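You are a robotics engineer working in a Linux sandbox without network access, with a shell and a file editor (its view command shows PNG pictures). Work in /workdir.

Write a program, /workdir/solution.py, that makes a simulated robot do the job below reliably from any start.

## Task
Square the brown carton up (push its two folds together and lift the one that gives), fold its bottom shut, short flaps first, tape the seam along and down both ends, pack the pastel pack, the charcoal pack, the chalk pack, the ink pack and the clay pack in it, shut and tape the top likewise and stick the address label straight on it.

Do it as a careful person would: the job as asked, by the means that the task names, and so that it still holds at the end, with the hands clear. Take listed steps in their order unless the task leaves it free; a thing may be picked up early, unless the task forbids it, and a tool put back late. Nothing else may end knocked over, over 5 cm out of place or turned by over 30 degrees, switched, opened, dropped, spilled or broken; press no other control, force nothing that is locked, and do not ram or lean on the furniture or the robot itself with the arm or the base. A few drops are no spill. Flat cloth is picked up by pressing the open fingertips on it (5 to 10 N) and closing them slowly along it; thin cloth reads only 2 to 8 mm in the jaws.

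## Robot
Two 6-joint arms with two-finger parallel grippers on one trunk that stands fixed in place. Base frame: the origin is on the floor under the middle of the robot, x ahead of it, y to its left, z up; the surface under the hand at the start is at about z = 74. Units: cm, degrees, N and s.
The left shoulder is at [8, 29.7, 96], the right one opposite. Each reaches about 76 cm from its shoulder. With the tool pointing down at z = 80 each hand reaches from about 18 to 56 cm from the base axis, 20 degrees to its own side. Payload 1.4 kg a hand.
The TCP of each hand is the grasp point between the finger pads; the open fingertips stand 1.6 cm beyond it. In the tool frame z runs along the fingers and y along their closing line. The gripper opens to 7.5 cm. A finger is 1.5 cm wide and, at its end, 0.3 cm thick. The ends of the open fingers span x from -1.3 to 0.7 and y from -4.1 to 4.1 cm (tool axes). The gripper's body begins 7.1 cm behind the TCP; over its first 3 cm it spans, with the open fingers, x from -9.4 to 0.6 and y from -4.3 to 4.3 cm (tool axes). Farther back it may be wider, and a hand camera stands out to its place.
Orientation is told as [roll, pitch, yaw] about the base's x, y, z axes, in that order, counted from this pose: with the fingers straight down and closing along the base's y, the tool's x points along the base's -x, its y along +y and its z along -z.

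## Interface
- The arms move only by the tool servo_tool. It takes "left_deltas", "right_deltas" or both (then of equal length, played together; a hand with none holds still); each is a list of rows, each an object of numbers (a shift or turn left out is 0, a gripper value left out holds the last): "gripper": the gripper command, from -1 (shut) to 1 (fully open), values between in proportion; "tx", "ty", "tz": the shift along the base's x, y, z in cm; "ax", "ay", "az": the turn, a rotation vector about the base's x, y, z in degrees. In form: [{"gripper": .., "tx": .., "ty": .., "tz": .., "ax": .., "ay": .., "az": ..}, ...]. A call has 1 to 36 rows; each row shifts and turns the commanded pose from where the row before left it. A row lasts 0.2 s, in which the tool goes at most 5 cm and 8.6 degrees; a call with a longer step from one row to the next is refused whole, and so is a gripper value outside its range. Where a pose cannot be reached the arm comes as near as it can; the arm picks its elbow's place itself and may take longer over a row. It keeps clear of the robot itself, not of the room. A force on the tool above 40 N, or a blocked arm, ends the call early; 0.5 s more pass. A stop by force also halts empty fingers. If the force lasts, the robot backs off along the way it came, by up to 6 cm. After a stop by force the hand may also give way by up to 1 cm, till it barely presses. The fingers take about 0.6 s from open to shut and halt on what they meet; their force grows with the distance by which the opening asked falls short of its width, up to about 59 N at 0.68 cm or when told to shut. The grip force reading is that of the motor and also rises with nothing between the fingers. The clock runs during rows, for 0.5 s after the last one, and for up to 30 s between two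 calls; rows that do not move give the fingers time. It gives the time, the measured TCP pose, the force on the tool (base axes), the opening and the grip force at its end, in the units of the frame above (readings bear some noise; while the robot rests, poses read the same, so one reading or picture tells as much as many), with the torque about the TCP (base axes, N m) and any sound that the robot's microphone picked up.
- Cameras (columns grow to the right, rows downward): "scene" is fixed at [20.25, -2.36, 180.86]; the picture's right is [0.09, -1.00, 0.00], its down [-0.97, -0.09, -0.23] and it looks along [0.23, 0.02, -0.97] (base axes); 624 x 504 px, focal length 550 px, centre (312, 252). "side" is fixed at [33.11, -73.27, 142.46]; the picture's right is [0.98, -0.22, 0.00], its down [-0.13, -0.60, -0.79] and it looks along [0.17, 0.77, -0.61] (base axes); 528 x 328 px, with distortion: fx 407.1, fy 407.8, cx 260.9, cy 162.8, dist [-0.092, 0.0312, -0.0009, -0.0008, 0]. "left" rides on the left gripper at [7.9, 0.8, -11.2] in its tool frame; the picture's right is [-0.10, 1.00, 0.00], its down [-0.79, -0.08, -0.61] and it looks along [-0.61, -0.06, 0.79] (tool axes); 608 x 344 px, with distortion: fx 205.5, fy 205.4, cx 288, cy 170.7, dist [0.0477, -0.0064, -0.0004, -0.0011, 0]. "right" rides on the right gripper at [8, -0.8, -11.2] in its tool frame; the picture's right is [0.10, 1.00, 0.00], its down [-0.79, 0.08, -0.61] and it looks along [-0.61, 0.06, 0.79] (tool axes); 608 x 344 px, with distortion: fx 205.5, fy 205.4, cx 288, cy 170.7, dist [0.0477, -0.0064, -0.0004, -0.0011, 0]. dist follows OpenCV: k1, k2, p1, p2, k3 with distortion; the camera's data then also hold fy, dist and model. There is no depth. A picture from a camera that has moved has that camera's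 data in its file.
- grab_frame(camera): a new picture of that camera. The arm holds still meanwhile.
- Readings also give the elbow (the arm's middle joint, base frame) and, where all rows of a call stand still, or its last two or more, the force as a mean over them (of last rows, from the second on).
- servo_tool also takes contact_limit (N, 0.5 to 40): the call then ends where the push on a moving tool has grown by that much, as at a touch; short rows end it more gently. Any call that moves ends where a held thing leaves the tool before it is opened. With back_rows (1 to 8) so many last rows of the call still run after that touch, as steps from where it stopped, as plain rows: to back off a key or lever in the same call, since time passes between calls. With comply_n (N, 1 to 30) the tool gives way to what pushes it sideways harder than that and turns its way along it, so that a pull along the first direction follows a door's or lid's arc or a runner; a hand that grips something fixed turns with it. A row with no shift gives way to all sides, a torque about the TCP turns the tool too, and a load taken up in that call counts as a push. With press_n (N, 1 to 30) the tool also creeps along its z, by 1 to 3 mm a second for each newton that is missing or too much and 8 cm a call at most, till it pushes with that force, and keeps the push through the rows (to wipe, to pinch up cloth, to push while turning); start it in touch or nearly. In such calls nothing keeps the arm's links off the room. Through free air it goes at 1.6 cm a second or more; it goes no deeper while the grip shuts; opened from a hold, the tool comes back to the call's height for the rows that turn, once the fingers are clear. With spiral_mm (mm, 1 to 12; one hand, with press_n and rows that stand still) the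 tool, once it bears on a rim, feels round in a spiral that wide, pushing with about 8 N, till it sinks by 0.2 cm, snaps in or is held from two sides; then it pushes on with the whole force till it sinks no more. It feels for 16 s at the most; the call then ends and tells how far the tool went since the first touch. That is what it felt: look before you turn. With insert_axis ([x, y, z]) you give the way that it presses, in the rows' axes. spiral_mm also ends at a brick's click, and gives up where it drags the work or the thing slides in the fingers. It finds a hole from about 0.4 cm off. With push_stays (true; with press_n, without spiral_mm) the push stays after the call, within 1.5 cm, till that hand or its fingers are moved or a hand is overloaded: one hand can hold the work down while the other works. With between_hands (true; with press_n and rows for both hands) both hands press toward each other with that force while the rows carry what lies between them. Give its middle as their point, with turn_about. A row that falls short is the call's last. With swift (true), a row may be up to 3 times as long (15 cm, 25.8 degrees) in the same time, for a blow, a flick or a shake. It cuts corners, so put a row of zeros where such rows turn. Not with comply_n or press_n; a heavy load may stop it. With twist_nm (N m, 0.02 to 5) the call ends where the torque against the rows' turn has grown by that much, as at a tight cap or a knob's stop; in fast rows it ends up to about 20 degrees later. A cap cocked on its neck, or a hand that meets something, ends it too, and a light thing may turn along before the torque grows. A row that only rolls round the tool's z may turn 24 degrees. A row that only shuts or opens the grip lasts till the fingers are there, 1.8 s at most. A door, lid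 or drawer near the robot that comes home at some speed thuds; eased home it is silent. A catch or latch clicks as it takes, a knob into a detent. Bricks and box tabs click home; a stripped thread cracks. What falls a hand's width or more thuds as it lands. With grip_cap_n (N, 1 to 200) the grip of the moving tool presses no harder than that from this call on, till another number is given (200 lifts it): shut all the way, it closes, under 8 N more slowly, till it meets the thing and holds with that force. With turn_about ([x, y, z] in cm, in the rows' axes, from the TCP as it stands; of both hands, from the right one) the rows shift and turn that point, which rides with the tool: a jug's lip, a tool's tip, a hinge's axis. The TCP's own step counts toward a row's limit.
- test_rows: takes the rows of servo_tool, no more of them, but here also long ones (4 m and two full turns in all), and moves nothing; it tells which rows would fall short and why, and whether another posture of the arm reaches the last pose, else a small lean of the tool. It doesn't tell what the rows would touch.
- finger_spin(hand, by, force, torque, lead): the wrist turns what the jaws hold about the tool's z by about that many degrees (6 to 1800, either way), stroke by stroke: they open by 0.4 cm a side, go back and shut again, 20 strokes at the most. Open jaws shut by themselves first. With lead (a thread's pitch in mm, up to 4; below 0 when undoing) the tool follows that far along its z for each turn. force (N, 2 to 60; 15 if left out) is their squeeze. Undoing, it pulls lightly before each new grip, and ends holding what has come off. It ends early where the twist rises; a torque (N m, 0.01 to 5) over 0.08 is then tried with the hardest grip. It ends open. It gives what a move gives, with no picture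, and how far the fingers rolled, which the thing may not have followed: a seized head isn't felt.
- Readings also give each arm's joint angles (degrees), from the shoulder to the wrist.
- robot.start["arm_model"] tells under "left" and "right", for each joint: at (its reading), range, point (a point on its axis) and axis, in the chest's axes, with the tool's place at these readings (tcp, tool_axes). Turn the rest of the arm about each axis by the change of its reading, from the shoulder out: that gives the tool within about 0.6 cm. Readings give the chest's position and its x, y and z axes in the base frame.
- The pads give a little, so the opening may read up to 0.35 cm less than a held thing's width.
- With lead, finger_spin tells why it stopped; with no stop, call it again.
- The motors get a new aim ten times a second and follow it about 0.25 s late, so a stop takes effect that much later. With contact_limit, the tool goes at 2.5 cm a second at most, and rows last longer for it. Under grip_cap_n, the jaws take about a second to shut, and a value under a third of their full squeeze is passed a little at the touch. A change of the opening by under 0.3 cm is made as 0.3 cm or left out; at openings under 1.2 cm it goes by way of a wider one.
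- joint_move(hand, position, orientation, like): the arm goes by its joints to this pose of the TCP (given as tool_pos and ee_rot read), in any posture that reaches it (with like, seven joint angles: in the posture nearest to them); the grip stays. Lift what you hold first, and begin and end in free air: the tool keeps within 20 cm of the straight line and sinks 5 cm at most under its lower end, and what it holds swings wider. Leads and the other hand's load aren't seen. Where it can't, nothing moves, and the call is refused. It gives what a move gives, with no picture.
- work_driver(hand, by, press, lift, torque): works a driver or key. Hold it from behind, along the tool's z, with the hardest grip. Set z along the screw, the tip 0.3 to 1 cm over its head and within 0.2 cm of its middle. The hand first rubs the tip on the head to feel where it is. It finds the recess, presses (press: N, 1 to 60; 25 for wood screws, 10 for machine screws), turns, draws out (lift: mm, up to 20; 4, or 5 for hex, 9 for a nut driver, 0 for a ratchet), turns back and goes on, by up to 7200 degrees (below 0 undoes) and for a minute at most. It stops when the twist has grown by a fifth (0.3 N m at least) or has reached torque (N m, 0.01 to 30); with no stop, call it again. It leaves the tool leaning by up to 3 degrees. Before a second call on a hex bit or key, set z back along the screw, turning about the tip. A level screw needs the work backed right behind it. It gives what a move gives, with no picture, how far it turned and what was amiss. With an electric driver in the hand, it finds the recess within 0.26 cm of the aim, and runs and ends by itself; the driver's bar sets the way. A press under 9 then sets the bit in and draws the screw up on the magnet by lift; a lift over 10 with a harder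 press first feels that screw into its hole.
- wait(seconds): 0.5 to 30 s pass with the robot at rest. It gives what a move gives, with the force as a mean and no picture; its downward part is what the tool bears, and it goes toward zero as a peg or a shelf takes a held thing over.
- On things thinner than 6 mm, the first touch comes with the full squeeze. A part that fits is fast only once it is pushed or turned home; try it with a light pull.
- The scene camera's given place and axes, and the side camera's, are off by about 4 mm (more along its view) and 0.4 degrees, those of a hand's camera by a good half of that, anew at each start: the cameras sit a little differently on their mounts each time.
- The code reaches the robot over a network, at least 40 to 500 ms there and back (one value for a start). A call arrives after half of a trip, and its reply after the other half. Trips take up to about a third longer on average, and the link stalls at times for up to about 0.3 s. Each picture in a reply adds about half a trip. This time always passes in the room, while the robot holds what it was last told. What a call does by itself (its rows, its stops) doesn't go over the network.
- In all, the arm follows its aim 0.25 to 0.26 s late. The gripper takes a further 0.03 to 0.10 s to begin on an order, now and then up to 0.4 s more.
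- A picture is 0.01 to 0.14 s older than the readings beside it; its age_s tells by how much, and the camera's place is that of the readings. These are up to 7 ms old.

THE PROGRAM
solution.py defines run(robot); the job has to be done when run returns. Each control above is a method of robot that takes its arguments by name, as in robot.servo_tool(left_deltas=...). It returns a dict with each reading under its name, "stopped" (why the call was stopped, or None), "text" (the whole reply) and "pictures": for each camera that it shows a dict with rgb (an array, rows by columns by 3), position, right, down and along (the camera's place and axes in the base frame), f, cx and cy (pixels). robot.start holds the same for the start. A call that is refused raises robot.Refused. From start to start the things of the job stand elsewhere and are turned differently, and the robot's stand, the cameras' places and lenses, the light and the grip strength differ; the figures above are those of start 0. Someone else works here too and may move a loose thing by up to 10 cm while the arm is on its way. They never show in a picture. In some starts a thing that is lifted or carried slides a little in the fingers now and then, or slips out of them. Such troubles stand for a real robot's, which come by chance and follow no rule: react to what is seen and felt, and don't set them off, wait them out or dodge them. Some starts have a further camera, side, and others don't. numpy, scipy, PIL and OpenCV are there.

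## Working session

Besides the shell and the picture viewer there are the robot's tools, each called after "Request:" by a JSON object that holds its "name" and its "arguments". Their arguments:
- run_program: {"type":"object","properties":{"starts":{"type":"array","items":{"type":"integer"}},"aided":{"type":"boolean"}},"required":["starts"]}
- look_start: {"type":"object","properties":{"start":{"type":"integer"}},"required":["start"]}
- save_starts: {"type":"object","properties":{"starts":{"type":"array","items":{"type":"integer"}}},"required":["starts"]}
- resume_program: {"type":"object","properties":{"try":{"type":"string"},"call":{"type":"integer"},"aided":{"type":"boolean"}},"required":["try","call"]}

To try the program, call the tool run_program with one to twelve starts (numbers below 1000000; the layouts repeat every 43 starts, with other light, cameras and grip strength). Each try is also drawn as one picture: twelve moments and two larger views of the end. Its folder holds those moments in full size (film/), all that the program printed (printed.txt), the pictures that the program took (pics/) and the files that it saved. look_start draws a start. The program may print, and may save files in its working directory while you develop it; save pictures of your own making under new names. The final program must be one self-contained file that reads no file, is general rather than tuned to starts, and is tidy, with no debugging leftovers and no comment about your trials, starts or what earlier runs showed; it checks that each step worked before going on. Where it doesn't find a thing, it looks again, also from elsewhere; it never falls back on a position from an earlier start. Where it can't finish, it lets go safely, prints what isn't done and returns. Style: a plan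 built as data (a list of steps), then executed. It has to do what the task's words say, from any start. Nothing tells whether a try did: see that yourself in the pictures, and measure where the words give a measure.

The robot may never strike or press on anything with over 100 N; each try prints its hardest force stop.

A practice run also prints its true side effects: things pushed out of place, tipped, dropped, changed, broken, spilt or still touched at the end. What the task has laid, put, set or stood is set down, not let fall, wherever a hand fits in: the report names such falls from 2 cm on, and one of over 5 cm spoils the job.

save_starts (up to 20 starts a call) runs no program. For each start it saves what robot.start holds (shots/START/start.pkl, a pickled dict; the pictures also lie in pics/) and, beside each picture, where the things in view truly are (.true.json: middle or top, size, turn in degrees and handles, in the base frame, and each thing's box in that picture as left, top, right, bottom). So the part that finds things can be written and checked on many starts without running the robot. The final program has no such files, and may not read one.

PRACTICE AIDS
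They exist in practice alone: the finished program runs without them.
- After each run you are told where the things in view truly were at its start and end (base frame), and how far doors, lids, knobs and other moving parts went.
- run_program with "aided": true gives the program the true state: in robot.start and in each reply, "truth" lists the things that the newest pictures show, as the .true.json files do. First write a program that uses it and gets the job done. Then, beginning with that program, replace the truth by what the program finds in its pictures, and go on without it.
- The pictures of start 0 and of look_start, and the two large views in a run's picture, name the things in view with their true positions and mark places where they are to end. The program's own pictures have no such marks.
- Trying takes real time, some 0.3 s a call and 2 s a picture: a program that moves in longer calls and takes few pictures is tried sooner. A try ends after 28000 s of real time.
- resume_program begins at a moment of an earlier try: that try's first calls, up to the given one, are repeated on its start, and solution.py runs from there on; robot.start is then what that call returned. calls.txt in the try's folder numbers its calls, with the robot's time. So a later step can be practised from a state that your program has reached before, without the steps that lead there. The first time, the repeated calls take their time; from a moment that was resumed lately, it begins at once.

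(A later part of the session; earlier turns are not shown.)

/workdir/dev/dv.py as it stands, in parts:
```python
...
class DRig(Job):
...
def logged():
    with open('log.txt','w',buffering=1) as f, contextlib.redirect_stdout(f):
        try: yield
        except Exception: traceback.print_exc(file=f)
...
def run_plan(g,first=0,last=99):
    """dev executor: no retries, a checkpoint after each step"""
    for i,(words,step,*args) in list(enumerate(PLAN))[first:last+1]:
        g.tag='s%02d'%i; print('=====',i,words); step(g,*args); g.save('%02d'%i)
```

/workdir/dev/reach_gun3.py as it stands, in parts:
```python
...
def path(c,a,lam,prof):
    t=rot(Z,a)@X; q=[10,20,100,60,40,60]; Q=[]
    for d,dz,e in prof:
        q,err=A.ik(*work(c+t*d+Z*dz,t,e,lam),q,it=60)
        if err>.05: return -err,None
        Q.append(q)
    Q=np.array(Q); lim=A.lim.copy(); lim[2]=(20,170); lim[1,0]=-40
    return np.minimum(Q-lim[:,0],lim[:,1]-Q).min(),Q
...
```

```bash
cd /workdir; cat parts/p8*.py parts/p9*.py; cat dev/mock2.py
```

```text
# ---------------------------------------------------------------- the packs

PAD = vec(-0.3, 0, 0.9)
# Two stacks in the middle, clear of the short flaps' swing: how far across, the height of what is beneath, and the turn.
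BERTHS = {"pastel": (3.7, 74.8, 0), "charcoal": (-3.7, 74.8, 0), "chalk": (-3.7, 77, 0), "ink": (3.7, 77.2, 0), "clay": (-3, 79.8, 90)}


def pack_pose(top, yaw, pitch=0, roll=0):
    return placing(PAD, top - Z, turn(Z, yaw) @ turn(X, roll) @ turn(Y, -pitch) @ DOWN)


def pack_opening(name):
    return min(PACKS[name][1][1] + 2.6, OPEN)


def pack_grasp(job, name, place):
    """The most upright (yaw, pitch, roll) with which the left hand can take a pack, if there is one."""
    top = at_height(place, TABLE + PACKS[name][1][2])
    grasps = [(place[2] + flip, pitch, roll) for pitch in (0, 5, -5, 10, -10, 15, -15) for roll in (0, 5, -5, 10, -10) for flip in (0, 180)]
    for grasp in sorted(grasps, key=lambda g: abs(g[1]) + 2 * abs(g[2])):
        pose = pack_pose(top, *grasp)
        joints, gap = job.room("left", [pose, backed(pose, 5)], pack_opening(name), (name, "table"))
        if joints > 4 and gap > 0.4:
            return grasp
    return None


def drag(job, name):
    """Draws a pack, with a fingertip on its top, to where it can be taken and is out of the way."""
    place, size = job.places[name], PACKS[name][1]
    goals = []
    for x in np.arange(job.front + 7, 60, 2):
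        for y in range(-6, 44, 2):
            way = [footprint(place + f * vec(x - place[0], y - place[1], 0), size) for f in np.linspace(0.3, 1, 6)]
            if 24 < norm(vec(x, y) - arm_base("left")[:2]) < 47 and norm(way[-1][:, :2] - job.work).min() > 16:
                cost = norm(place[:2] - (x, y)) + 8 * max(0, 3.5 - job.gap(way[-1], name))
                goals.append((cost + 12 * max(0, 1 - job.gap(np.vstack(way), name)), x, y))
    top, outward = at_height(place, TABLE + size[2]), heading(at_height(place, 0) - arm_base("left"))

    def free(pose):
        joints, gap = job.room("left", [pose, shifted(pose, 3 * Z)], 0, (name,))
        return joints > 5 and gap > 0.4

    holds = [placing(TIP, top - inward * turn(Z, outward) @ X, leaning(outward + aside, lean, roll)) for inward in (0, 1.2)
             for lean in (10, 20, 30, 40, 47, 54, 60, 66) for aside in (0, 30, -30, 70) for roll in (0, 90, -90)]
    holds = [pose for pose in holds if free(pose)]
    for _, x, y in sorted(goals)[:80] if holds else ():
        way = vec(x - place[0], y - place[1], 0)
        start = next((pose for pose in holds if free(shifted(pose, way))), None)
        if start and pack_grasp(job, name, place + way):
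            job.travel("left", shifted(start, 3 * Z), width=0, hold=1)
            if job.seek_near(name) > 1.5:
                return
            start = shifted(start, (job.places[name] - place) * (1, 1, 0) - 0.3 * unit(way))
            end = shifted(start, way + unit(way))
            job.settle("left", start[0] + 3 * Z, 0.3, 1)
            job.line("left", start, pushing("left", start, TIP, -5 * Z), speed=0.6)
            job.line("left", *[pushing("left", pose, TIP, 2 * unit(way) - 5 * Z) for pose in (start, end)], speed=1.5, hold=1)
            job.line("left", end, shifted(end, 4 * Z), speed=1.5)
            dbg(job, "dragged", name, place, way, np.degrees(np.arccos(-start[1][2, 2])))
            job.note(name, place + way)
            job.seek_near(name)
            return
    raise Failed(f"the {name} pack cannot be drawn near")


def clear_work_place(job):
    for name in PACKS:
        for _ in range(3):
            if norm(footprint(job.places[name], PACKS[name][1])[:, :2] - job.work).min() < 12.5:
                drag(job, name)


def seize(job, name):
    """Takes a pack from the table, having looked at it from close by."""
    size, pose = PACKS[name][1], None
    for _ in range(8):
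        grasp = pack_grasp(job, name, job.places[name])
        if grasp is None:
            pose = drag(job, name)
            continue
        looked, pose = pose, pack_pose(at_height(job.places[name], TABLE + size[2]), *grasp)
        if looked and norm(looked[0] - pose[0]) < 1.5 and norm(turn_between(looked[1], pose[1])) < 20:
            break
        job.travel("left", backed(pose, 4.5), width=pack_opening(name), hold=2)
        job.seek_near(name)
    else:
        raise Failed(f"the {name} pack cannot be reached")
    over = backed(pose, 2.8)
    job.line("left", shifted(over, job.aim["left"][0] - job.pose("left")[0]), speed=1.5, hold=1)
    job.settle("left", over[0], 0.2)
    job.shift("left", pose[0] - over[0], speed=0.6, hold=1)
    job.settle("left", pose[0], 0.35, 1)
    job.grip("left", 0, grip_cap_n=12)
    if abs(job.width("left") - size[1]) > 0.5:
        raise Failed(f"the fingers missed the {name} pack")
    place = find_pack(job.view("left"), name, around(job.places[name], 6))
    point, rotation = job.pose("left")
    offset = 0 if place is None else (at_height(place, point[2]) - point - rotation @ PAD) @ unit(rotation[:, 0] * (1, 1, 0))
    dbg(job, "seized", name, grasp, job.width("left"), offset, "pack")
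    job.forget(name)
    job.load["left"] = np.array([(x * size[0], 0, size[2] / 2, 2.8) for x in (-0.25, 0.25)])
    job.line("left", backed(job.aim["left"], 5), speed=2)
    return np.clip(offset, -1, 1)


def reachable(pose):
    """The pose, tipped away from the left shoulder as far as the arm needs to reach it."""
    axis = np.cross(pose[0] - arm_base("left"), Z)
    tipped = [placing(PAD, pose[0] + pose[1] @ PAD, turn(axis, angle) @ pose[1]) for angle in range(0, 40, 2)]
    return next((option for option in tipped if margin("left", option) > 3), tipped[-1])


def stow(job, name, offset):
    """Lowers the pack in the hand to its berth. The hand's body goes in first, then its camera."""
    size, (aside, floor, twist) = PACKS[name][1], BERTHS[name]
    top, roll = floor + size[2], 0 if twist else 10 * np.sign(aside)

    def pose(s, b, z, rolled=0):
        place = job.places["carton"]
        along, across = axes(place)
        return reachable(pack_pose(at_height(place, z) + s * along + b * across, place[2] + twist - 180, 0, rolled))

    entry, s = ((0, aside), 0) if twist else ((1.5, 0.3 * aside), np.clip(-offset, -0.8, 0.4))
    for _ in range(3):
        job.travel("left", pose(*entry, 94.5 + size[2]), hold=1)
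        if not job.moved("carton"):
            break
    job.line("left", pose(*entry, 91), pose(*entry, 86.5), speed=2, hold=1)
    job.settle("left", pose(*entry, 86.5)[0], 0.3, 1)
    lag = (job.aim["left"][0] - job.pose("left")[0]) * (1, 1, 0)
    way = [] if twist else [pose(*entry, 84.2), pose(-0.8, entry[1], 83.6), pose(s, aside, max(82, top + 1.3), roll)]
    way.append(pose(s, aside, top + 1.2, roll))
    job.line("left", *[shifted(step, lag) for step in way], speed=1.2, spin=5, hold=1)
    job.settle("left", way[-1][0], 0.3, 1)
    job.shift("left", -1.5 * Z, speed=0.7, hold=1)
    high = job.pose("left")[0][2] - way[-1][0][2] + 1.2
    dbg(job, "stowed", name, high, job.force("left"), "pack")
    if high < 1.8:
        job.grip("left", size[1] + 0.9)
        job.load["left"] = NO_LOAD
    out = backed((job.pose("left")[0], way[-1][1]), 3.2)
    job.line("left", out, *([] if twist else [pose(-0.3, entry[1], max(84, top + 3.5))]), pose(*entry, 87), pose(*entry, 97), speed=2)
    if high >= 1.8:
        raise Failed("the hand did not get down into the carton")


def pack(job, name):
    job.find(name)
    job.find("carton")
    stow(job, name, seize(job, name))
    job.travel("left", ASIDE)
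    carton = job.find("carton")
    place = find_pack(job.view(), name, around(carton, 9), BERTHS[name][1])
    dbg(job, "berth", name, None if place is None else (at_height(place, 0) - at_height(carton, 0)) @ np.array(axes(carton)).T, "pack")
    job.places[name] = place


# ---------------------------------------------------------------- the label

LABEL_YAW, LABEL_ASIDE = 80, -2.8


def label_pose(edge, yaw, depth, pitch, skew):
    """The pose that holds a label so deep from the middle of its near edge, with the hand skewed in the label's plane."""
    ahead = turn(Z, yaw) @ X
    rotation = frame(cos(pitch) * ahead - sin(pitch) * Z, -Z) @ turn(Z, 90) @ turn(Y, skew)
    return placing(0.8 * Z, edge + (depth - 0.8) * ahead, rotation)


def take_label(job):
    """Draws the label off its feeder by the end that stands over. Tells the hand's skew."""
    place = job.find("label")
    edge, ahead = on(place, (-LABEL[0] / 2, 0, 0), LABEL_Z), turn(Z, place[2]) @ X
    lid = on(job.places["carton"], (-LABEL[0] / 2, 0, 2), UPRIGHT)

    def mark(skew):
        poses = [label_pose(edge, place[2], depth, 28, skew) for depth in (-2, 1.7)]
        joints, gap = job.room("right", poses, 4.5, ("feeder",))
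        return min(joints, margin("right", label_pose(lid, LABEL_YAW, 1.7, 30, skew)), 12) + 3 * min(gap, 2) - 0.1 * abs(skew)

    skew = max(range(-35, 36, 5), key=mark)
    before, at = (label_pose(edge, place[2], depth, 28, skew) for depth in (-2, 1.7))
    job.travel("right", before, width=4.5, hold=1)
    job.settle("right", before[0])
    job.shift("right", at[0] - before[0], speed=1, hold=1)
    job.settle("right", at[0])
    job.grip("right", 0, grip_cap_n=200)
    job.line("right", shifted(at, 9 * (Z - ahead)), speed=1, hold=1)
    job.load["right"] = np.array([(x, 0, z, 1.5) for x in (-2.5, 2.5) for z in (3, 7, 10)])
    dbg(job, "label taken", skew, mark(skew), job.width("right"), "label")
    return skew


def stick_label(job):
    skew = take_label(job)
    place, top = job.find("carton"), UPRIGHT + LID
    along, across = axes(place)
    centre = at_height(place, top) + LABEL_ASIDE * across

    def held(s, up):
        return label_pose(centre + s * along + up * Z, place[2], 1.7, 30, skew)

    def finger(s, up, b=0):
        return placing(TIP, centre + s * along + b * across + up * Z, leaning(-60, 40))

    def press(s, b=0):
        job.line("left", finger(s, 1.5, b), speed=1.5)
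        job.line("left", finger(s, 0, b), pushing("left", finger(s, 0, b), TIP, -8 * Z), speed=1, hold=3)

    job.travel("right", held(-3.5, 10), hold=1)
    job.settle("right", held(-3.5, 10)[0])
    job.line("right", held(-3.5, 6.5), held(-5.2, 3.5), held(-5.7, 1.2), speed=1, hold=1)
    job.settle("right", held(-5.7, 1.2)[0], 0.3, 1)
    job.load["right"] = NO_LOAD
    dbg(job, "label down", "label")
    job.travel("left", finger(4, 4), width=0, hold=1)
    press(4)
    job.line("right", held(-5.7, 1.8), width=1.6, hold=3)
    job.line("right", held(-8.5, 2.2), speed=0.6)
    job.line("right", held(-12.5, 3), held(-16, 6), speed=1.5)
    job.line("left", finger(4, 2))
    for s, b in ((1.3, 0), (-1.3, 0), (-4, 0)):
        press(s, b)
        job.line("left", finger(s, 2, b))
    job.line("left", finger(-4, 8))
    job.park(*SIDE)
    dbg(job, "label stuck", find_label(job.view(), top, place), "label")


# ---------------------------------------------------------------- the plan

PLAN = [
    ("look round", survey),
    ("clear the work place", clear_work_place),
    ("lay the gun ready", turn_gun),
    ("square the carton up", square),
    ("stand it bottom up", stand_up),
    ("fold the bottom's short flaps", fold_shorts),
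    ("fold the bottom's long flaps", fold_longs),
    ("turn the bottom to the gun", steer, TAPING_YAW),
    ("tape the bottom", tape),
    ("turn the carton back", steer, 90),
    ("turn it over", turn_over),
    *[(f"pack the {name} pack", pack, name) for name in PACKS],
    ("fold the top's short flaps", fold_shorts),
    ("fold the top's long flaps", fold_longs),
    ("turn the top to the gun", steer, TAPING_YAW),
    ("tape the top", tape),
    ("turn the top to the label", steer, LABEL_YAW),
    ("stick the label on", stick_label),
    ("put the gun back", return_gun),
]
"""kinematic dry run of the whole plan on the saved layouts: least joint margin, gap to solids and to the other arm per step"""
import dv, inspect
from mock import *
L=pickle.load(open('/workdir/dev/layouts.pkl','rb'))
dv.pushing=lambda h,pose,spot,f: pose
dv.find_pack=lambda *a: None; dv.find_label=lambda *a: None
class FV:
    def share(s,*a): return 1,100
class MJob(dv.Job):
    def view(s,camera='scene'): return FV()
    def seek(s,view,name):
        p=s.places[name]
        if name in('tube','carton') and len(p)==3: p=np.r_[p,90]
        s.note(name,p); return True
    def seek_near(s,name): return 0
    def spot(s,h,spot):
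        p=dv.Job.spot(s,h,spot); f=inspect.stack()[1].function
        if f=='tip' and p[2]>83: p=p-2*Y
        if f=='go' and (p-V(*s.work,0))@axes(s.places['carton'])[0]>10.5 and p[2]>s.crease: p=p-3*Z
        if f=='go' and (p-V(*s.work,0))@axes(s.places['carton'])[0]<-12 and p[2]>s.crease+1: p=p+2*axes(s.places['carton'])[0]
        return p
    def grip(s,h,width,**k):
        f=inspect.stack()[1]; s.robot.held[h]=0
        if width==0: s.robot.held[h]={'stand_up':.3,'hold_flap':.3,'take_gun':2.2,'take_label':0}.get(f.function) if f.function!='seize' else PACKS[f.frame.f_locals['name']][1][1]
        dv.Job.grip(s,h,width,**k)
    def play(s,paths,widths=None,hold=0,**k):
        fn=[f.function for f in inspect.stack()[1:7] if f.function not in('line','follow','shift','settle','grip','go','carry_ends','press','squeeze')]; fn=fn[0] if fn[0]!='travel' else fn[1]+'>'
        n=max(len(p) for p in paths.values()); Q={}
        for h in SIDE:
            P=paths.get(h,[s.aim[h]]); P=P+P[-1:]*(n-len(P)); Q[h]=inverse(h,np.array([p[0] for p in P]),np.array([p[1] for p in P]))
        W={h:(widths or {}).get(h,s.width(h)) for h in SIDE}
        B={h:arm_balls(h,Q[h][0],hand_balls(W[h])) for h in SIDE}
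        s.rec('arm',fn,(norm(B['left'][0][:,:,None]-B['right'][0][:,None])-B['left'][1][:,None]-B['right'][1]).min())
        for h in paths:
            s.rec('m'+h[0],fn,Q[h][1].min())
            for name,so in s.solids.items():
                if name in('table','carton') or name.startswith('gun') and fn in('take_gun','put_gun') or name in PACKS and fn in('seize','drag') or name=='feeder' and fn=='take_label': continue
                c,r=arm_balls(h,Q[h][0],np.vstack([hand_balls(W[h]),s.load[h]])); s.rec(name,fn,(block_distance(so,c)-r).min())
        try: return dv.Job.play(s,paths,widths,hold,**k)
        except dv.Failed:
            for h in paths: s.robot.P[h]=s.aim[h]=paths[h][-1]
            s.reading=s.robot.reply()
    def rec(s,k,fn,v):
        if v<{'arm':1.0 if fn=='fold_longs' else 2.8,'ml':1,'mr':1}.get(k,0): key=fn+':'+k.rstrip(' 0126'); s.bad[key]=min(s.bad.get(key,9),round(float(v),1))
def dry(n,first=1,last=99,verbose=False):
    m=Mock(n); g=MJob(m); g.bad={}; g.front,so,P=L[n]; g.solids.update(so); g.forget('things')
    for k,p in P.items(): g.note(k,p.copy())
    g.places['gun home'],g.work=g.places['gun'],dv.choose_work_place(g); g.park(*SIDE); out='%d f%.0f W%s'%(n,g.front,g.work.astype(int))
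    for i,(words,step,*args) in list(enumerate(dv.PLAN))[first:last+1]:
        g.bad={}; t=m.t
        try: step(g,*args)
        except dv.Failed as e: g.bad['FAIL']=str(e)[:50]; g.load=dict.fromkeys(SIDE,NO_LOAD)
        if step is dv.pack: g.forget(args[0])
        if verbose: print(i,words,round(m.t-t),g.bad)
        if g.bad: out+=' |%d '%i+' '.join('%s %s'%kv for kv in g.bad.items())
    print(out,'t%d'%m.t,flush=True); return g
if __name__=='__main__':
    a=sys.argv[1:]; last=int(os.environ.get('LAST',99))
    for n in map(int,a): dry(n,last=last,verbose=len(a)==1)
```

```bash
cd /workdir; cat > solution.py <<'E'
import sys; sys.path.insert(0,'/workdir/dev')
from dv import *
def run(robot):
    with logged():
        run_plan(DRig(robot),0,22)
E
cd dev; export OMP_NUM_THREADS=1; python mock2.py 14
```

```text
1 clear the work place 0 {}
2 lay the gun ready 18 {}
3 square the carton up 74 {}
4 stand it bottom up 30 {}
5 fold the bottom's short flaps 92 {}
6 fold the bottom's long flaps 26 {}
7 turn the bottom to the gun 15 {}
8 tape the bottom 101 {}
9 turn the carton back 19 {}
10 turn it over 23 {}
11 pack the pastel pack 31 {}
12 pack the charcoal pack 31 {}
13 pack the chalk pack 27 {}
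14 pack the ink pack 41 {}
15 pack the clay pack 35 {}
16 fold the top's short flaps 94 {}
17 fold the top's long flaps 26 {}
18 turn the top to the gun 15 {}
19 tape the top 109 {}
20 turn the top to the label 21 {}
21 stick the label on 52 {}
22 put the gun back 22 {}
14 f22 W[40  0] t908
```

Request:
{"name": "run_program", "arguments": {"starts": [39,14,0,10], "aided": true}}

```text
start 39: the program ran to its end; ended at 264 s after 175 calls; force stops 0; side effects: parcel front bottom is still touched; picture: runs/086_start39/film.png
truly, at the start (base frame, cm): brown carton middle [33.1, 3.2, 74.2], turned -80.0 degrees; pastel pack middle [41.2, 26.0, 75.2], turned -178.0 degrees; brown carton inside top [28.7, 2.5, 81.8], turned -80.0 degrees; charcoal pack middle [30.7, 37.0, 75.1], turned 94.0 degrees; chalk pack middle [55.1, 13.8, 75.4], turned -60.0 degrees; ink pack middle [63.8, 33.4, 76.0], turned -92.0 degrees; clay pack middle [63.3, 2.5, 75.2], turned -75.0 degrees; address label middle [68.5, -21.7, 81.5], turned -100.0 degrees; brown carton front bottom flap middle [24.3, 1.8, 74.2], turned to 0.0 degrees (shut 90.0, open 0.0); brown carton left bottom flap middle [24.1, 5.3, 74.8], turned to 0.0 degrees (shut 90.0, open 0.0); brown carton back bottom flap middle [26.8, -13.0, 75.1], turned to 0.0 degrees (shut 90.0, open 0.0); brown carton left wall middle [32.5, 6.7, 74.8], turned to 2.0 degrees (shut 90.0, open 0.0); brown carton back wall middle [35.6, -11.5, 75.1], turned to 178.0 degrees (shut 90.0, open 0.0); brown carton right bottom flap middle [27.8, -16.4, 74.4], turned to -0.0 degrees (shut 90.0, open 0.0); brown carton right wall middle [36.2, -15.0, 74.4], turned to 2.0 degrees (shut 90.0, open 0.0); brown carton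 front top flap middle [41.8, 4.7, 74.2], turned to 0.0 degrees (shut 90.0, open 0.0)
truly, at the end (base frame, cm): brown carton middle [35.1, -1.4, 86.6], turned -77.0 degrees; pastel pack middle [41.2, 26.0, 75.2], turned -178.0 degrees; brown carton inside top [42.6, 0.3, 91.1], turned -77.0 degrees; charcoal pack middle [30.7, 37.0, 75.1], turned 94.0 degrees; chalk pack middle [55.1, 13.8, 75.4], turned -60.0 degrees; ink pack middle [63.8, 33.4, 76.0], turned -92.0 degrees; clay pack middle [63.3, 2.5, 75.2], turned -75.0 degrees; address label middle [68.5, -21.7, 81.5], turned -100.0 degrees; brown carton front bottom flap middle [35.0, -1.5, 95.5], turned to -1.9 degrees (shut 90.0, open 0.0); brown carton left bottom flap middle [40.3, 10.0, 95.0], turned to 14.8 degrees (shut 90.0, open 0.0); brown carton right bottom flap middle [44.5, -7.1, 91.2], turned to 92.5 degrees (shut 90.0, open 0.0); brown carton right wall middle [45.3, -10.9, 86.6], turned to 87.4 degrees (shut 90.0, open 0.0); brown carton left wall middle [40.1, 10.9, 86.6], turned to 87.4 degrees (shut 90.0, open 0.0); brown carton back bottom flap middle [50.2, 1.5, 95.5], turned to -0.0 degrees (shut 90.0, open 0.0); brown carton back wall middle [50.2, 1.5, 86.6], turned to 92.6 degrees (shut 90.0, open 0.0); brown carton front top flap middle [35.0, -1.5, 77.8], turned to -2.2 degrees (shut 90.0, open 0.0)
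truly, parts that move: brown carton front bottom flap turns from 90 (shut) to 0 (open) degrees: 0 at the start, -2.1 to 0 on the way, -1.9 at the end; brown carton left bottom flap turns from 90 (shut) to 0 (open) degrees: 0 at the start, -10.1 to 29.8 on the way, 14.8 at the end; brown carton back bottom flap turns from 90 (shut) to 0 (open) degrees: 0 at the start, 0 to 0 on the way, -0 at the end; brown carton left wall turns from 90 (shut) to 0 (open) degrees: 2 at the start, 2 to 135 on the way, 87.4 at the end; brown carton back wall turns from 90 (shut) to 0 (open) degrees: 178 at the start, 45 to 178 on the way, 92.6 at the end; brown carton right bottom flap turns from 90 (shut) to 0 (open) degrees: -0 at the start, -0 to 158.8 on the way, 92.5 at the end; brown carton right wall turns from 90 (shut) to 0 (open) degrees: 2 at the start, 2 to 94 on the way, 87.4 at the end; brown carton front top flap turns from 90 (shut) to 0 (open) degrees: 0 at the start, -2.2 to 0 on the way, -2.2 at the end

start 14: the program ran to its end; ended at 404 s after 261 calls; force stops 0; side effects: parcel gun is still touched; picture: runs/086_start14/film.png
truly, at the start (base frame, cm): brown carton middle [40.5, 5.5, 74.2], turned -90.0 degrees; pastel pack middle [41.9, 34.0, 75.2], turned 176.0 degrees; brown carton inside top [36.0, 5.5, 81.8], turned -90.0 degrees; charcoal pack middle [29.4, 36.5, 75.1], turned -10.0 degrees; chalk pack middle [49.9, 24.0, 75.4], turned 163.0 degrees; ink pack middle [63.9, 35.6, 76.0], turned 16.0 degrees; clay pack middle [57.9, 13.8, 75.2], turned -103.0 degrees; address label middle [64.5, -21.0, 81.5], turned -90.0 degrees; brown carton back bottom flap middle [31.6, -9.5, 75.1], turned to 0.0 degrees (shut 90.0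, open 0.0); brown carton front bottom flap middle [31.6, 5.5, 74.2], turned to 0.0 degrees (shut 90.0, open 0.0); brown carton back wall middle [40.5, -9.5, 75.1], turned to 178.0 degrees (shut 90.0, open 0.0); brown carton left bottom flap middle [32.0, 9.0, 74.8], turned to 0.0 degrees (shut 90.0, open 0.0); brown carton right wall middle [40.5, -13.0, 74.4], turned to 2.0 degrees (shut 90.0, open 0.0); brown carton left wall middle [40.5, 9.0, 74.8], turned to 2.0 degrees (shut 90.0, open 0.0); brown carton back top flap middle [49.4, -9.5, 75.1], turned to 0.0 degrees (shut 90.0, open 0.0); brown carton left top flap middle [49.0, 9.0, 74.8], turned to 0.0 degrees (shut 90.0, open 0.0)
truly, at the end (base frame, cm): brown carton middle [35.2, -5.0, 86.6], turned -38.0 degrees; pastel pack middle [41.9, 34.0, 75.2], turned 176.0 degrees; brown carton inside top [40.0, 1.0, 91.1], turned -38.0 degrees; charcoal pack middle [29.4, 36.5, 75.1], turned -10.0 degrees; chalk pack middle [49.9, 24.0, 75.4], turned 163.0 degrees; ink pack middle [63.9, 35.6, 76.0], turned 16.0 degrees; clay pack middle [57.9, 13.8, 75.2], turned -103.0 degrees; address label middle [64.5, -21.0, 81.5], turned -90.0 degrees; brown carton back wall middle [44.8, 6.9, 86.6], turned to 90.7 degrees (shut 90.0, open 0.0); brown carton back top flap middle [44.7, 6.8, 77.8], turned to 2.8 degrees (shut 90.0, open 0.0); red tape gun middle [28.5, 11.6, 104.5], turned -47.0 degrees; brown carton back bottom flap middle [43.8, 5.7, 95.2], turned to 25.1 degrees (shut 90.0, open 0.0); brown carton left bottom flap middle [34.2, 5.5, 90.9], turned to 96.7 degrees (shut 90.0, open 0.0); brown carton left wall middle [31.2, 7.9, 86.6], turned to 89.3 degrees (shut 90.0, open 0.0); brown carton right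 bottom flap middle [45.9, -3.6, 91.0], turned to 94.9 degrees (shut 90.0, open 0.0); brown carton left top flap middle [31.3, 7.9, 78.1], turned to 0.1 degrees (shut 90.0, open 0.0)
truly, parts that move: brown carton back bottom flap turns from 90 (shut) to 0 (open) degrees: 0 at the start, 0 to 50.3 on the way, 25.1 at the end; brown carton front bottom flap turns from 90 (shut) to 0 (open) degrees: 0 at the start, -0.1 to 90.9 on the way, 90.7 at the end; brown carton back wall turns from 90 (shut) to 0 (open) degrees: 178 at the start, 45 to 178 on the way, 90.7 at the end; brown carton left bottom flap turns from 90 (shut) to 0 (open) degrees: 0 at the start, -9.5 to 164.1 on the way, 96.7 at the end; brown carton right wall turns from 90 (shut) to 0 (open) degrees: 2 at the start, 2 to 94.3 on the way, 89.5 at the end; brown carton left wall turns from 90 (shut) to 0 (open) degrees: 2 at the start, 2 to 135 on the way, 89.3 at the end; brown carton back top flap turns from 90 (shut) to 0 (open) degrees: 0 at the start, -9.7 to 2.8 on the way, 2.8 at the end; brown carton left top flap turns from 90 (shut) to 0 (open) degrees: 0 at the start, 0 to 0.1 on the way, 0.1 at the end

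start 0: the program ran to its end; ended at 348 s after 185 calls; force stops 0; side effects: none; picture: runs/086_start0/film.png
truly, at the start (base frame, cm): brown carton middle [40.0, 3.1, 74.2], turned -71.0 degrees; pastel pack middle [39.6, 21.8, 75.2], turned 4.0 degrees; brown carton inside top [35.7, 1.7, 81.8], turned -71.0 degrees; charcoal pack middle [43.1, 32.9, 75.1], turned -98.0 degrees; chalk pack middle [54.7, 28.4, 75.4], turned 76.0 degrees; ink pack middle [65.8, 21.6, 76.0], turned -104.0 degrees; clay pack middle [65.0, 12.6, 75.2], turned 78.0 degrees; address label middle [71.5, -22.8, 81.5], turned -119.0 degrees; brown carton back bottom flap middle [36.4, -13.9, 75.1], turned to 0.0 degrees (shut 90.0, open 0.0); brown carton front bottom flap middle [31.5, 0.2, 74.2], turned to 0.0 degrees (shut 90.0, open 0.0); brown carton right bottom flap middle [37.9, -17.1, 74.4], turned to -0.0 degrees (shut 90.0, open 0.0); brown carton left bottom flap middle [30.8, 3.7, 74.8], turned to 0.0 degrees (shut 90.0, open 0.0); brown carton back wall middle [44.8, -11.1, 75.1], turned to 178.0 degrees (shut 90.0, open 0.0); brown carton right wall middle [45.9, -14.4, 74.4], turned to 2.0 degrees (shut 90.0, open 0.0); brown carton left wall middle [38.8, 6.4, 74.8], turned to 2.0 degrees (shut 90.0, open 0.0); brown carton left top flap middle [46.9, 9.2, 74.8], turned to 0.0 degrees (shut 90.0, open 0.0)
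truly, at the end (base frame, cm): brown carton middle [34.1, -4.4, 86.6], turned -70.0 degrees; pastel pack middle [39.6, 21.8, 75.2], turned 4.0 degrees; brown carton inside top [41.3, -1.8, 91.1], turned -70.0 degrees; charcoal pack middle [43.1, 32.9, 75.1], turned -98.0 degrees; chalk pack middle [54.7, 28.4, 75.4], turned 76.0 degrees; ink pack middle [65.8, 21.6, 76.0], turned -104.0 degrees; clay pack middle [65.0, 12.6, 75.2], turned 78.0 degrees; address label middle [71.5, -22.8, 81.5], turned -119.0 degrees; brown carton front bottom flap middle [34.2, -4.4, 95.5], turned to 1.5 degrees (shut 90.0, open 0.0); brown carton back bottom flap middle [48.6, 0.2, 95.5], turned to 1.5 degrees (shut 90.0, open 0.0); brown carton left bottom flap middle [38.1, 6.9, 94.8], turned to 24.5 degrees (shut 90.0, open 0.0); brown carton right bottom flap middle [44.0, -9.0, 91.0], turned to 95.4 degrees (shut 90.0, open 0.0); brown carton back wall middle [48.7, 0.3, 86.6], turned to 92.4 degrees (shut 90.0, open 0.0); brown carton left wall middle [37.6, 8.5, 86.6], turned to 87.6 degrees (shut 90.0, open 0.0); brown carton right wall middle [45.2, -12.6, 86.6], turned to 87.6 degrees (shut 90.0, open 0.0); brown carton front top flap middle [34.1, -4.4, 77.8], turned to 0.5 degrees (shut 90.0, open 0.0)
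truly, parts that move: brown carton back bottom flap turns from 90 (shut) to 0 (open) degrees: 0 at the start, 0 to 3.9 on the way, 1.5 at the end; brown carton front bottom flap turns from 90 (shut) to 0 (open) degrees: 0 at the start, 0 to 2.6 on the way, 1.5 at the end; brown carton right bottom flap turns from 90 (shut) to 0 (open) degrees: -0 at the start, -0 to 160.8 on the way, 95.4 at the end; brown carton left bottom flap turns from 90 (shut) to 0 (open) degrees: 0 at the start, -9.8 to 45.4 on the way, 24.5 at the end; brown carton back wall turns from 90 (shut) to 0 (open) degrees: 178 at the start, 45 to 178 on the way, 92.4 at the end; brown carton right wall turns from 90 (shut) to 0 (open) degrees: 2 at the start, 2 to 92.9 on the way, 87.6 at the end; brown carton left wall turns from 90 (shut) to 0 (open) degrees: 2 at the start, 2 to 135 on the way, 87.6 at the end; brown carton left top flap turns from 90 (shut) to 0 (open) degrees: 0 at the start, 0 to 0.1 on the way, 0.1 at the end

start 10: the program ran to its end; ended at 314 s after 201 calls; force stops 0; side effects: parcel front bottom is still touched; picture: runs/086_start10/film.png
truly, at the start (base frame, cm): pastel pack middle [45.5, 27.9, 75.2], turned -41.0 degrees; brown carton inside top [46.0, 10.5, 81.8], turned -90.0 degrees; charcoal pack middle [39.3, 36.5, 75.1], turned 92.0 degrees; chalk pack middle [70.9, 8.3, 75.4], turned -44.0 degrees; ink pack middle [67.8, 23.8, 76.0], turned 157.0 degrees; clay pack middle [72.0, 36.3, 75.2], turned 91.0 degrees; address label middle [74.5, -16.0, 81.5], turned -90.0 degrees; brown carton back bottom flap middle [41.6, -4.5, 75.1], turned to 0.0 degrees (shut 90.0, open 0.0); brown carton right bottom flap middle [42.0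, -8.0, 74.4], turned to -0.0 degrees (shut 90.0, open 0.0); brown carton back wall middle [50.5, -4.5, 75.1], turned to 178.0 degrees (shut 90.0, open 0.0); brown carton right wall middle [50.5, -8.0, 74.4], turned to 2.0 degrees (shut 90.0, open 0.0); brown carton front bottom flap middle [41.6, 10.5, 74.2], turned to 0.0 degrees (shut 90.0, open 0.0); brown carton left bottom flap middle [42.0, 14.0, 74.8], turned to 0.0 degrees (shut 90.0, open 0.0); red tape gun middle [52.4, -24.6, 76.9], turned 2.0 degrees; brown carton right top flap middle [59.0, -8.0, 74.4], turned to -0.0 degrees (shut 90.0, open 0.0); brown carton back top flap middle [59.4, -4.5, 75.1], turned to 0.0 degrees (shut 90.0, open 0.0)
truly, at the end (base frame, cm): brown carton middle [34.8, -2.4, 87.3], turned -84.0 degrees; pastel pack middle [45.5, 28.1, 75.2], turned -42.0 degrees; brown carton inside top [42.5, -1.9, 91.8], turned -84.0 degrees; charcoal pack middle [39.3, 36.5, 75.1], turned 92.0 degrees; chalk pack middle [70.9, 8.3, 75.4], turned -44.0 degrees; ink pack middle [67.8, 23.8, 76.0], turned 157.0 degrees; clay pack middle [72.0, 36.3, 75.2], turned 91.0 degrees; address label middle [74.5, -16.0, 81.5], turned -90.0 degrees; brown carton front bottom flap middle [35.2, -2.9, 96.1], turned to 4.3 degrees (shut 90.0, open 0.0); brown carton left bottom flap middle [41.4, 8.6, 96.4], turned to 1.4 degrees (shut 90.0, open 0.0); brown carton right bottom flap middle [43.4, -9.5, 91.0], turned to 97.8 degrees (shut 90.0, open 0.0); brown carton right wall middle [43.6, -13.0, 86.6], turned to 87.4 degrees (shut 90.0, open 0.0); brown carton left wall middle [41.4, 9.2, 88.0], turned to 87.4 degrees (shut 90.0, open 0.0); brown carton back bottom flap middle [50.3, -2.0, 96.1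], turned to -1.3 degrees (shut 90.0, open 0.0); brown carton back wall middle [50.2, -1.5, 87.3], turned to 92.6 degrees (shut 90.0, open 0.0); brown carton front top flap middle [35.0, -1.8, 78.4], turned to 3.8 degrees (shut 90.0, open 0.0)
truly, parts that move: brown carton back bottom flap turns from 90 (shut) to 0 (open) degrees: 0 at the start, -5.3 to 0 on the way, -1.3 at the end; brown carton right bottom flap turns from 90 (shut) to 0 (open) degrees: -0 at the start, -0 to 162.8 on the way, 97.8 at the end; brown carton back wall turns from 90 (shut) to 0 (open) degrees: 178 at the start, 45 to 178 on the way, 92.6 at the end; brown carton right wall turns from 90 (shut) to 0 (open) degrees: 2 at the start, 2 to 94.1 on the way, 87.4 at the end; brown carton front bottom flap turns from 90 (shut) to 0 (open) degrees: 0 at the start, 0 to 13.6 on the way, 4.3 at the end; brown carton left bottom flap turns from 90 (shut) to 0 (open) degrees: 0 at the start, -9 to 2.9 on the way, 1.4 at the end; brown carton right top flap turns from 90 (shut) to 0 (open) degrees: -0 at the start, -0 to 1.3 on the way, 1.3 at the end; brown carton back top flap turns from 90 (shut) to 0 (open) degrees: 0 at the start, 0 to 1.9 on the way, 1.9 at the end
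```

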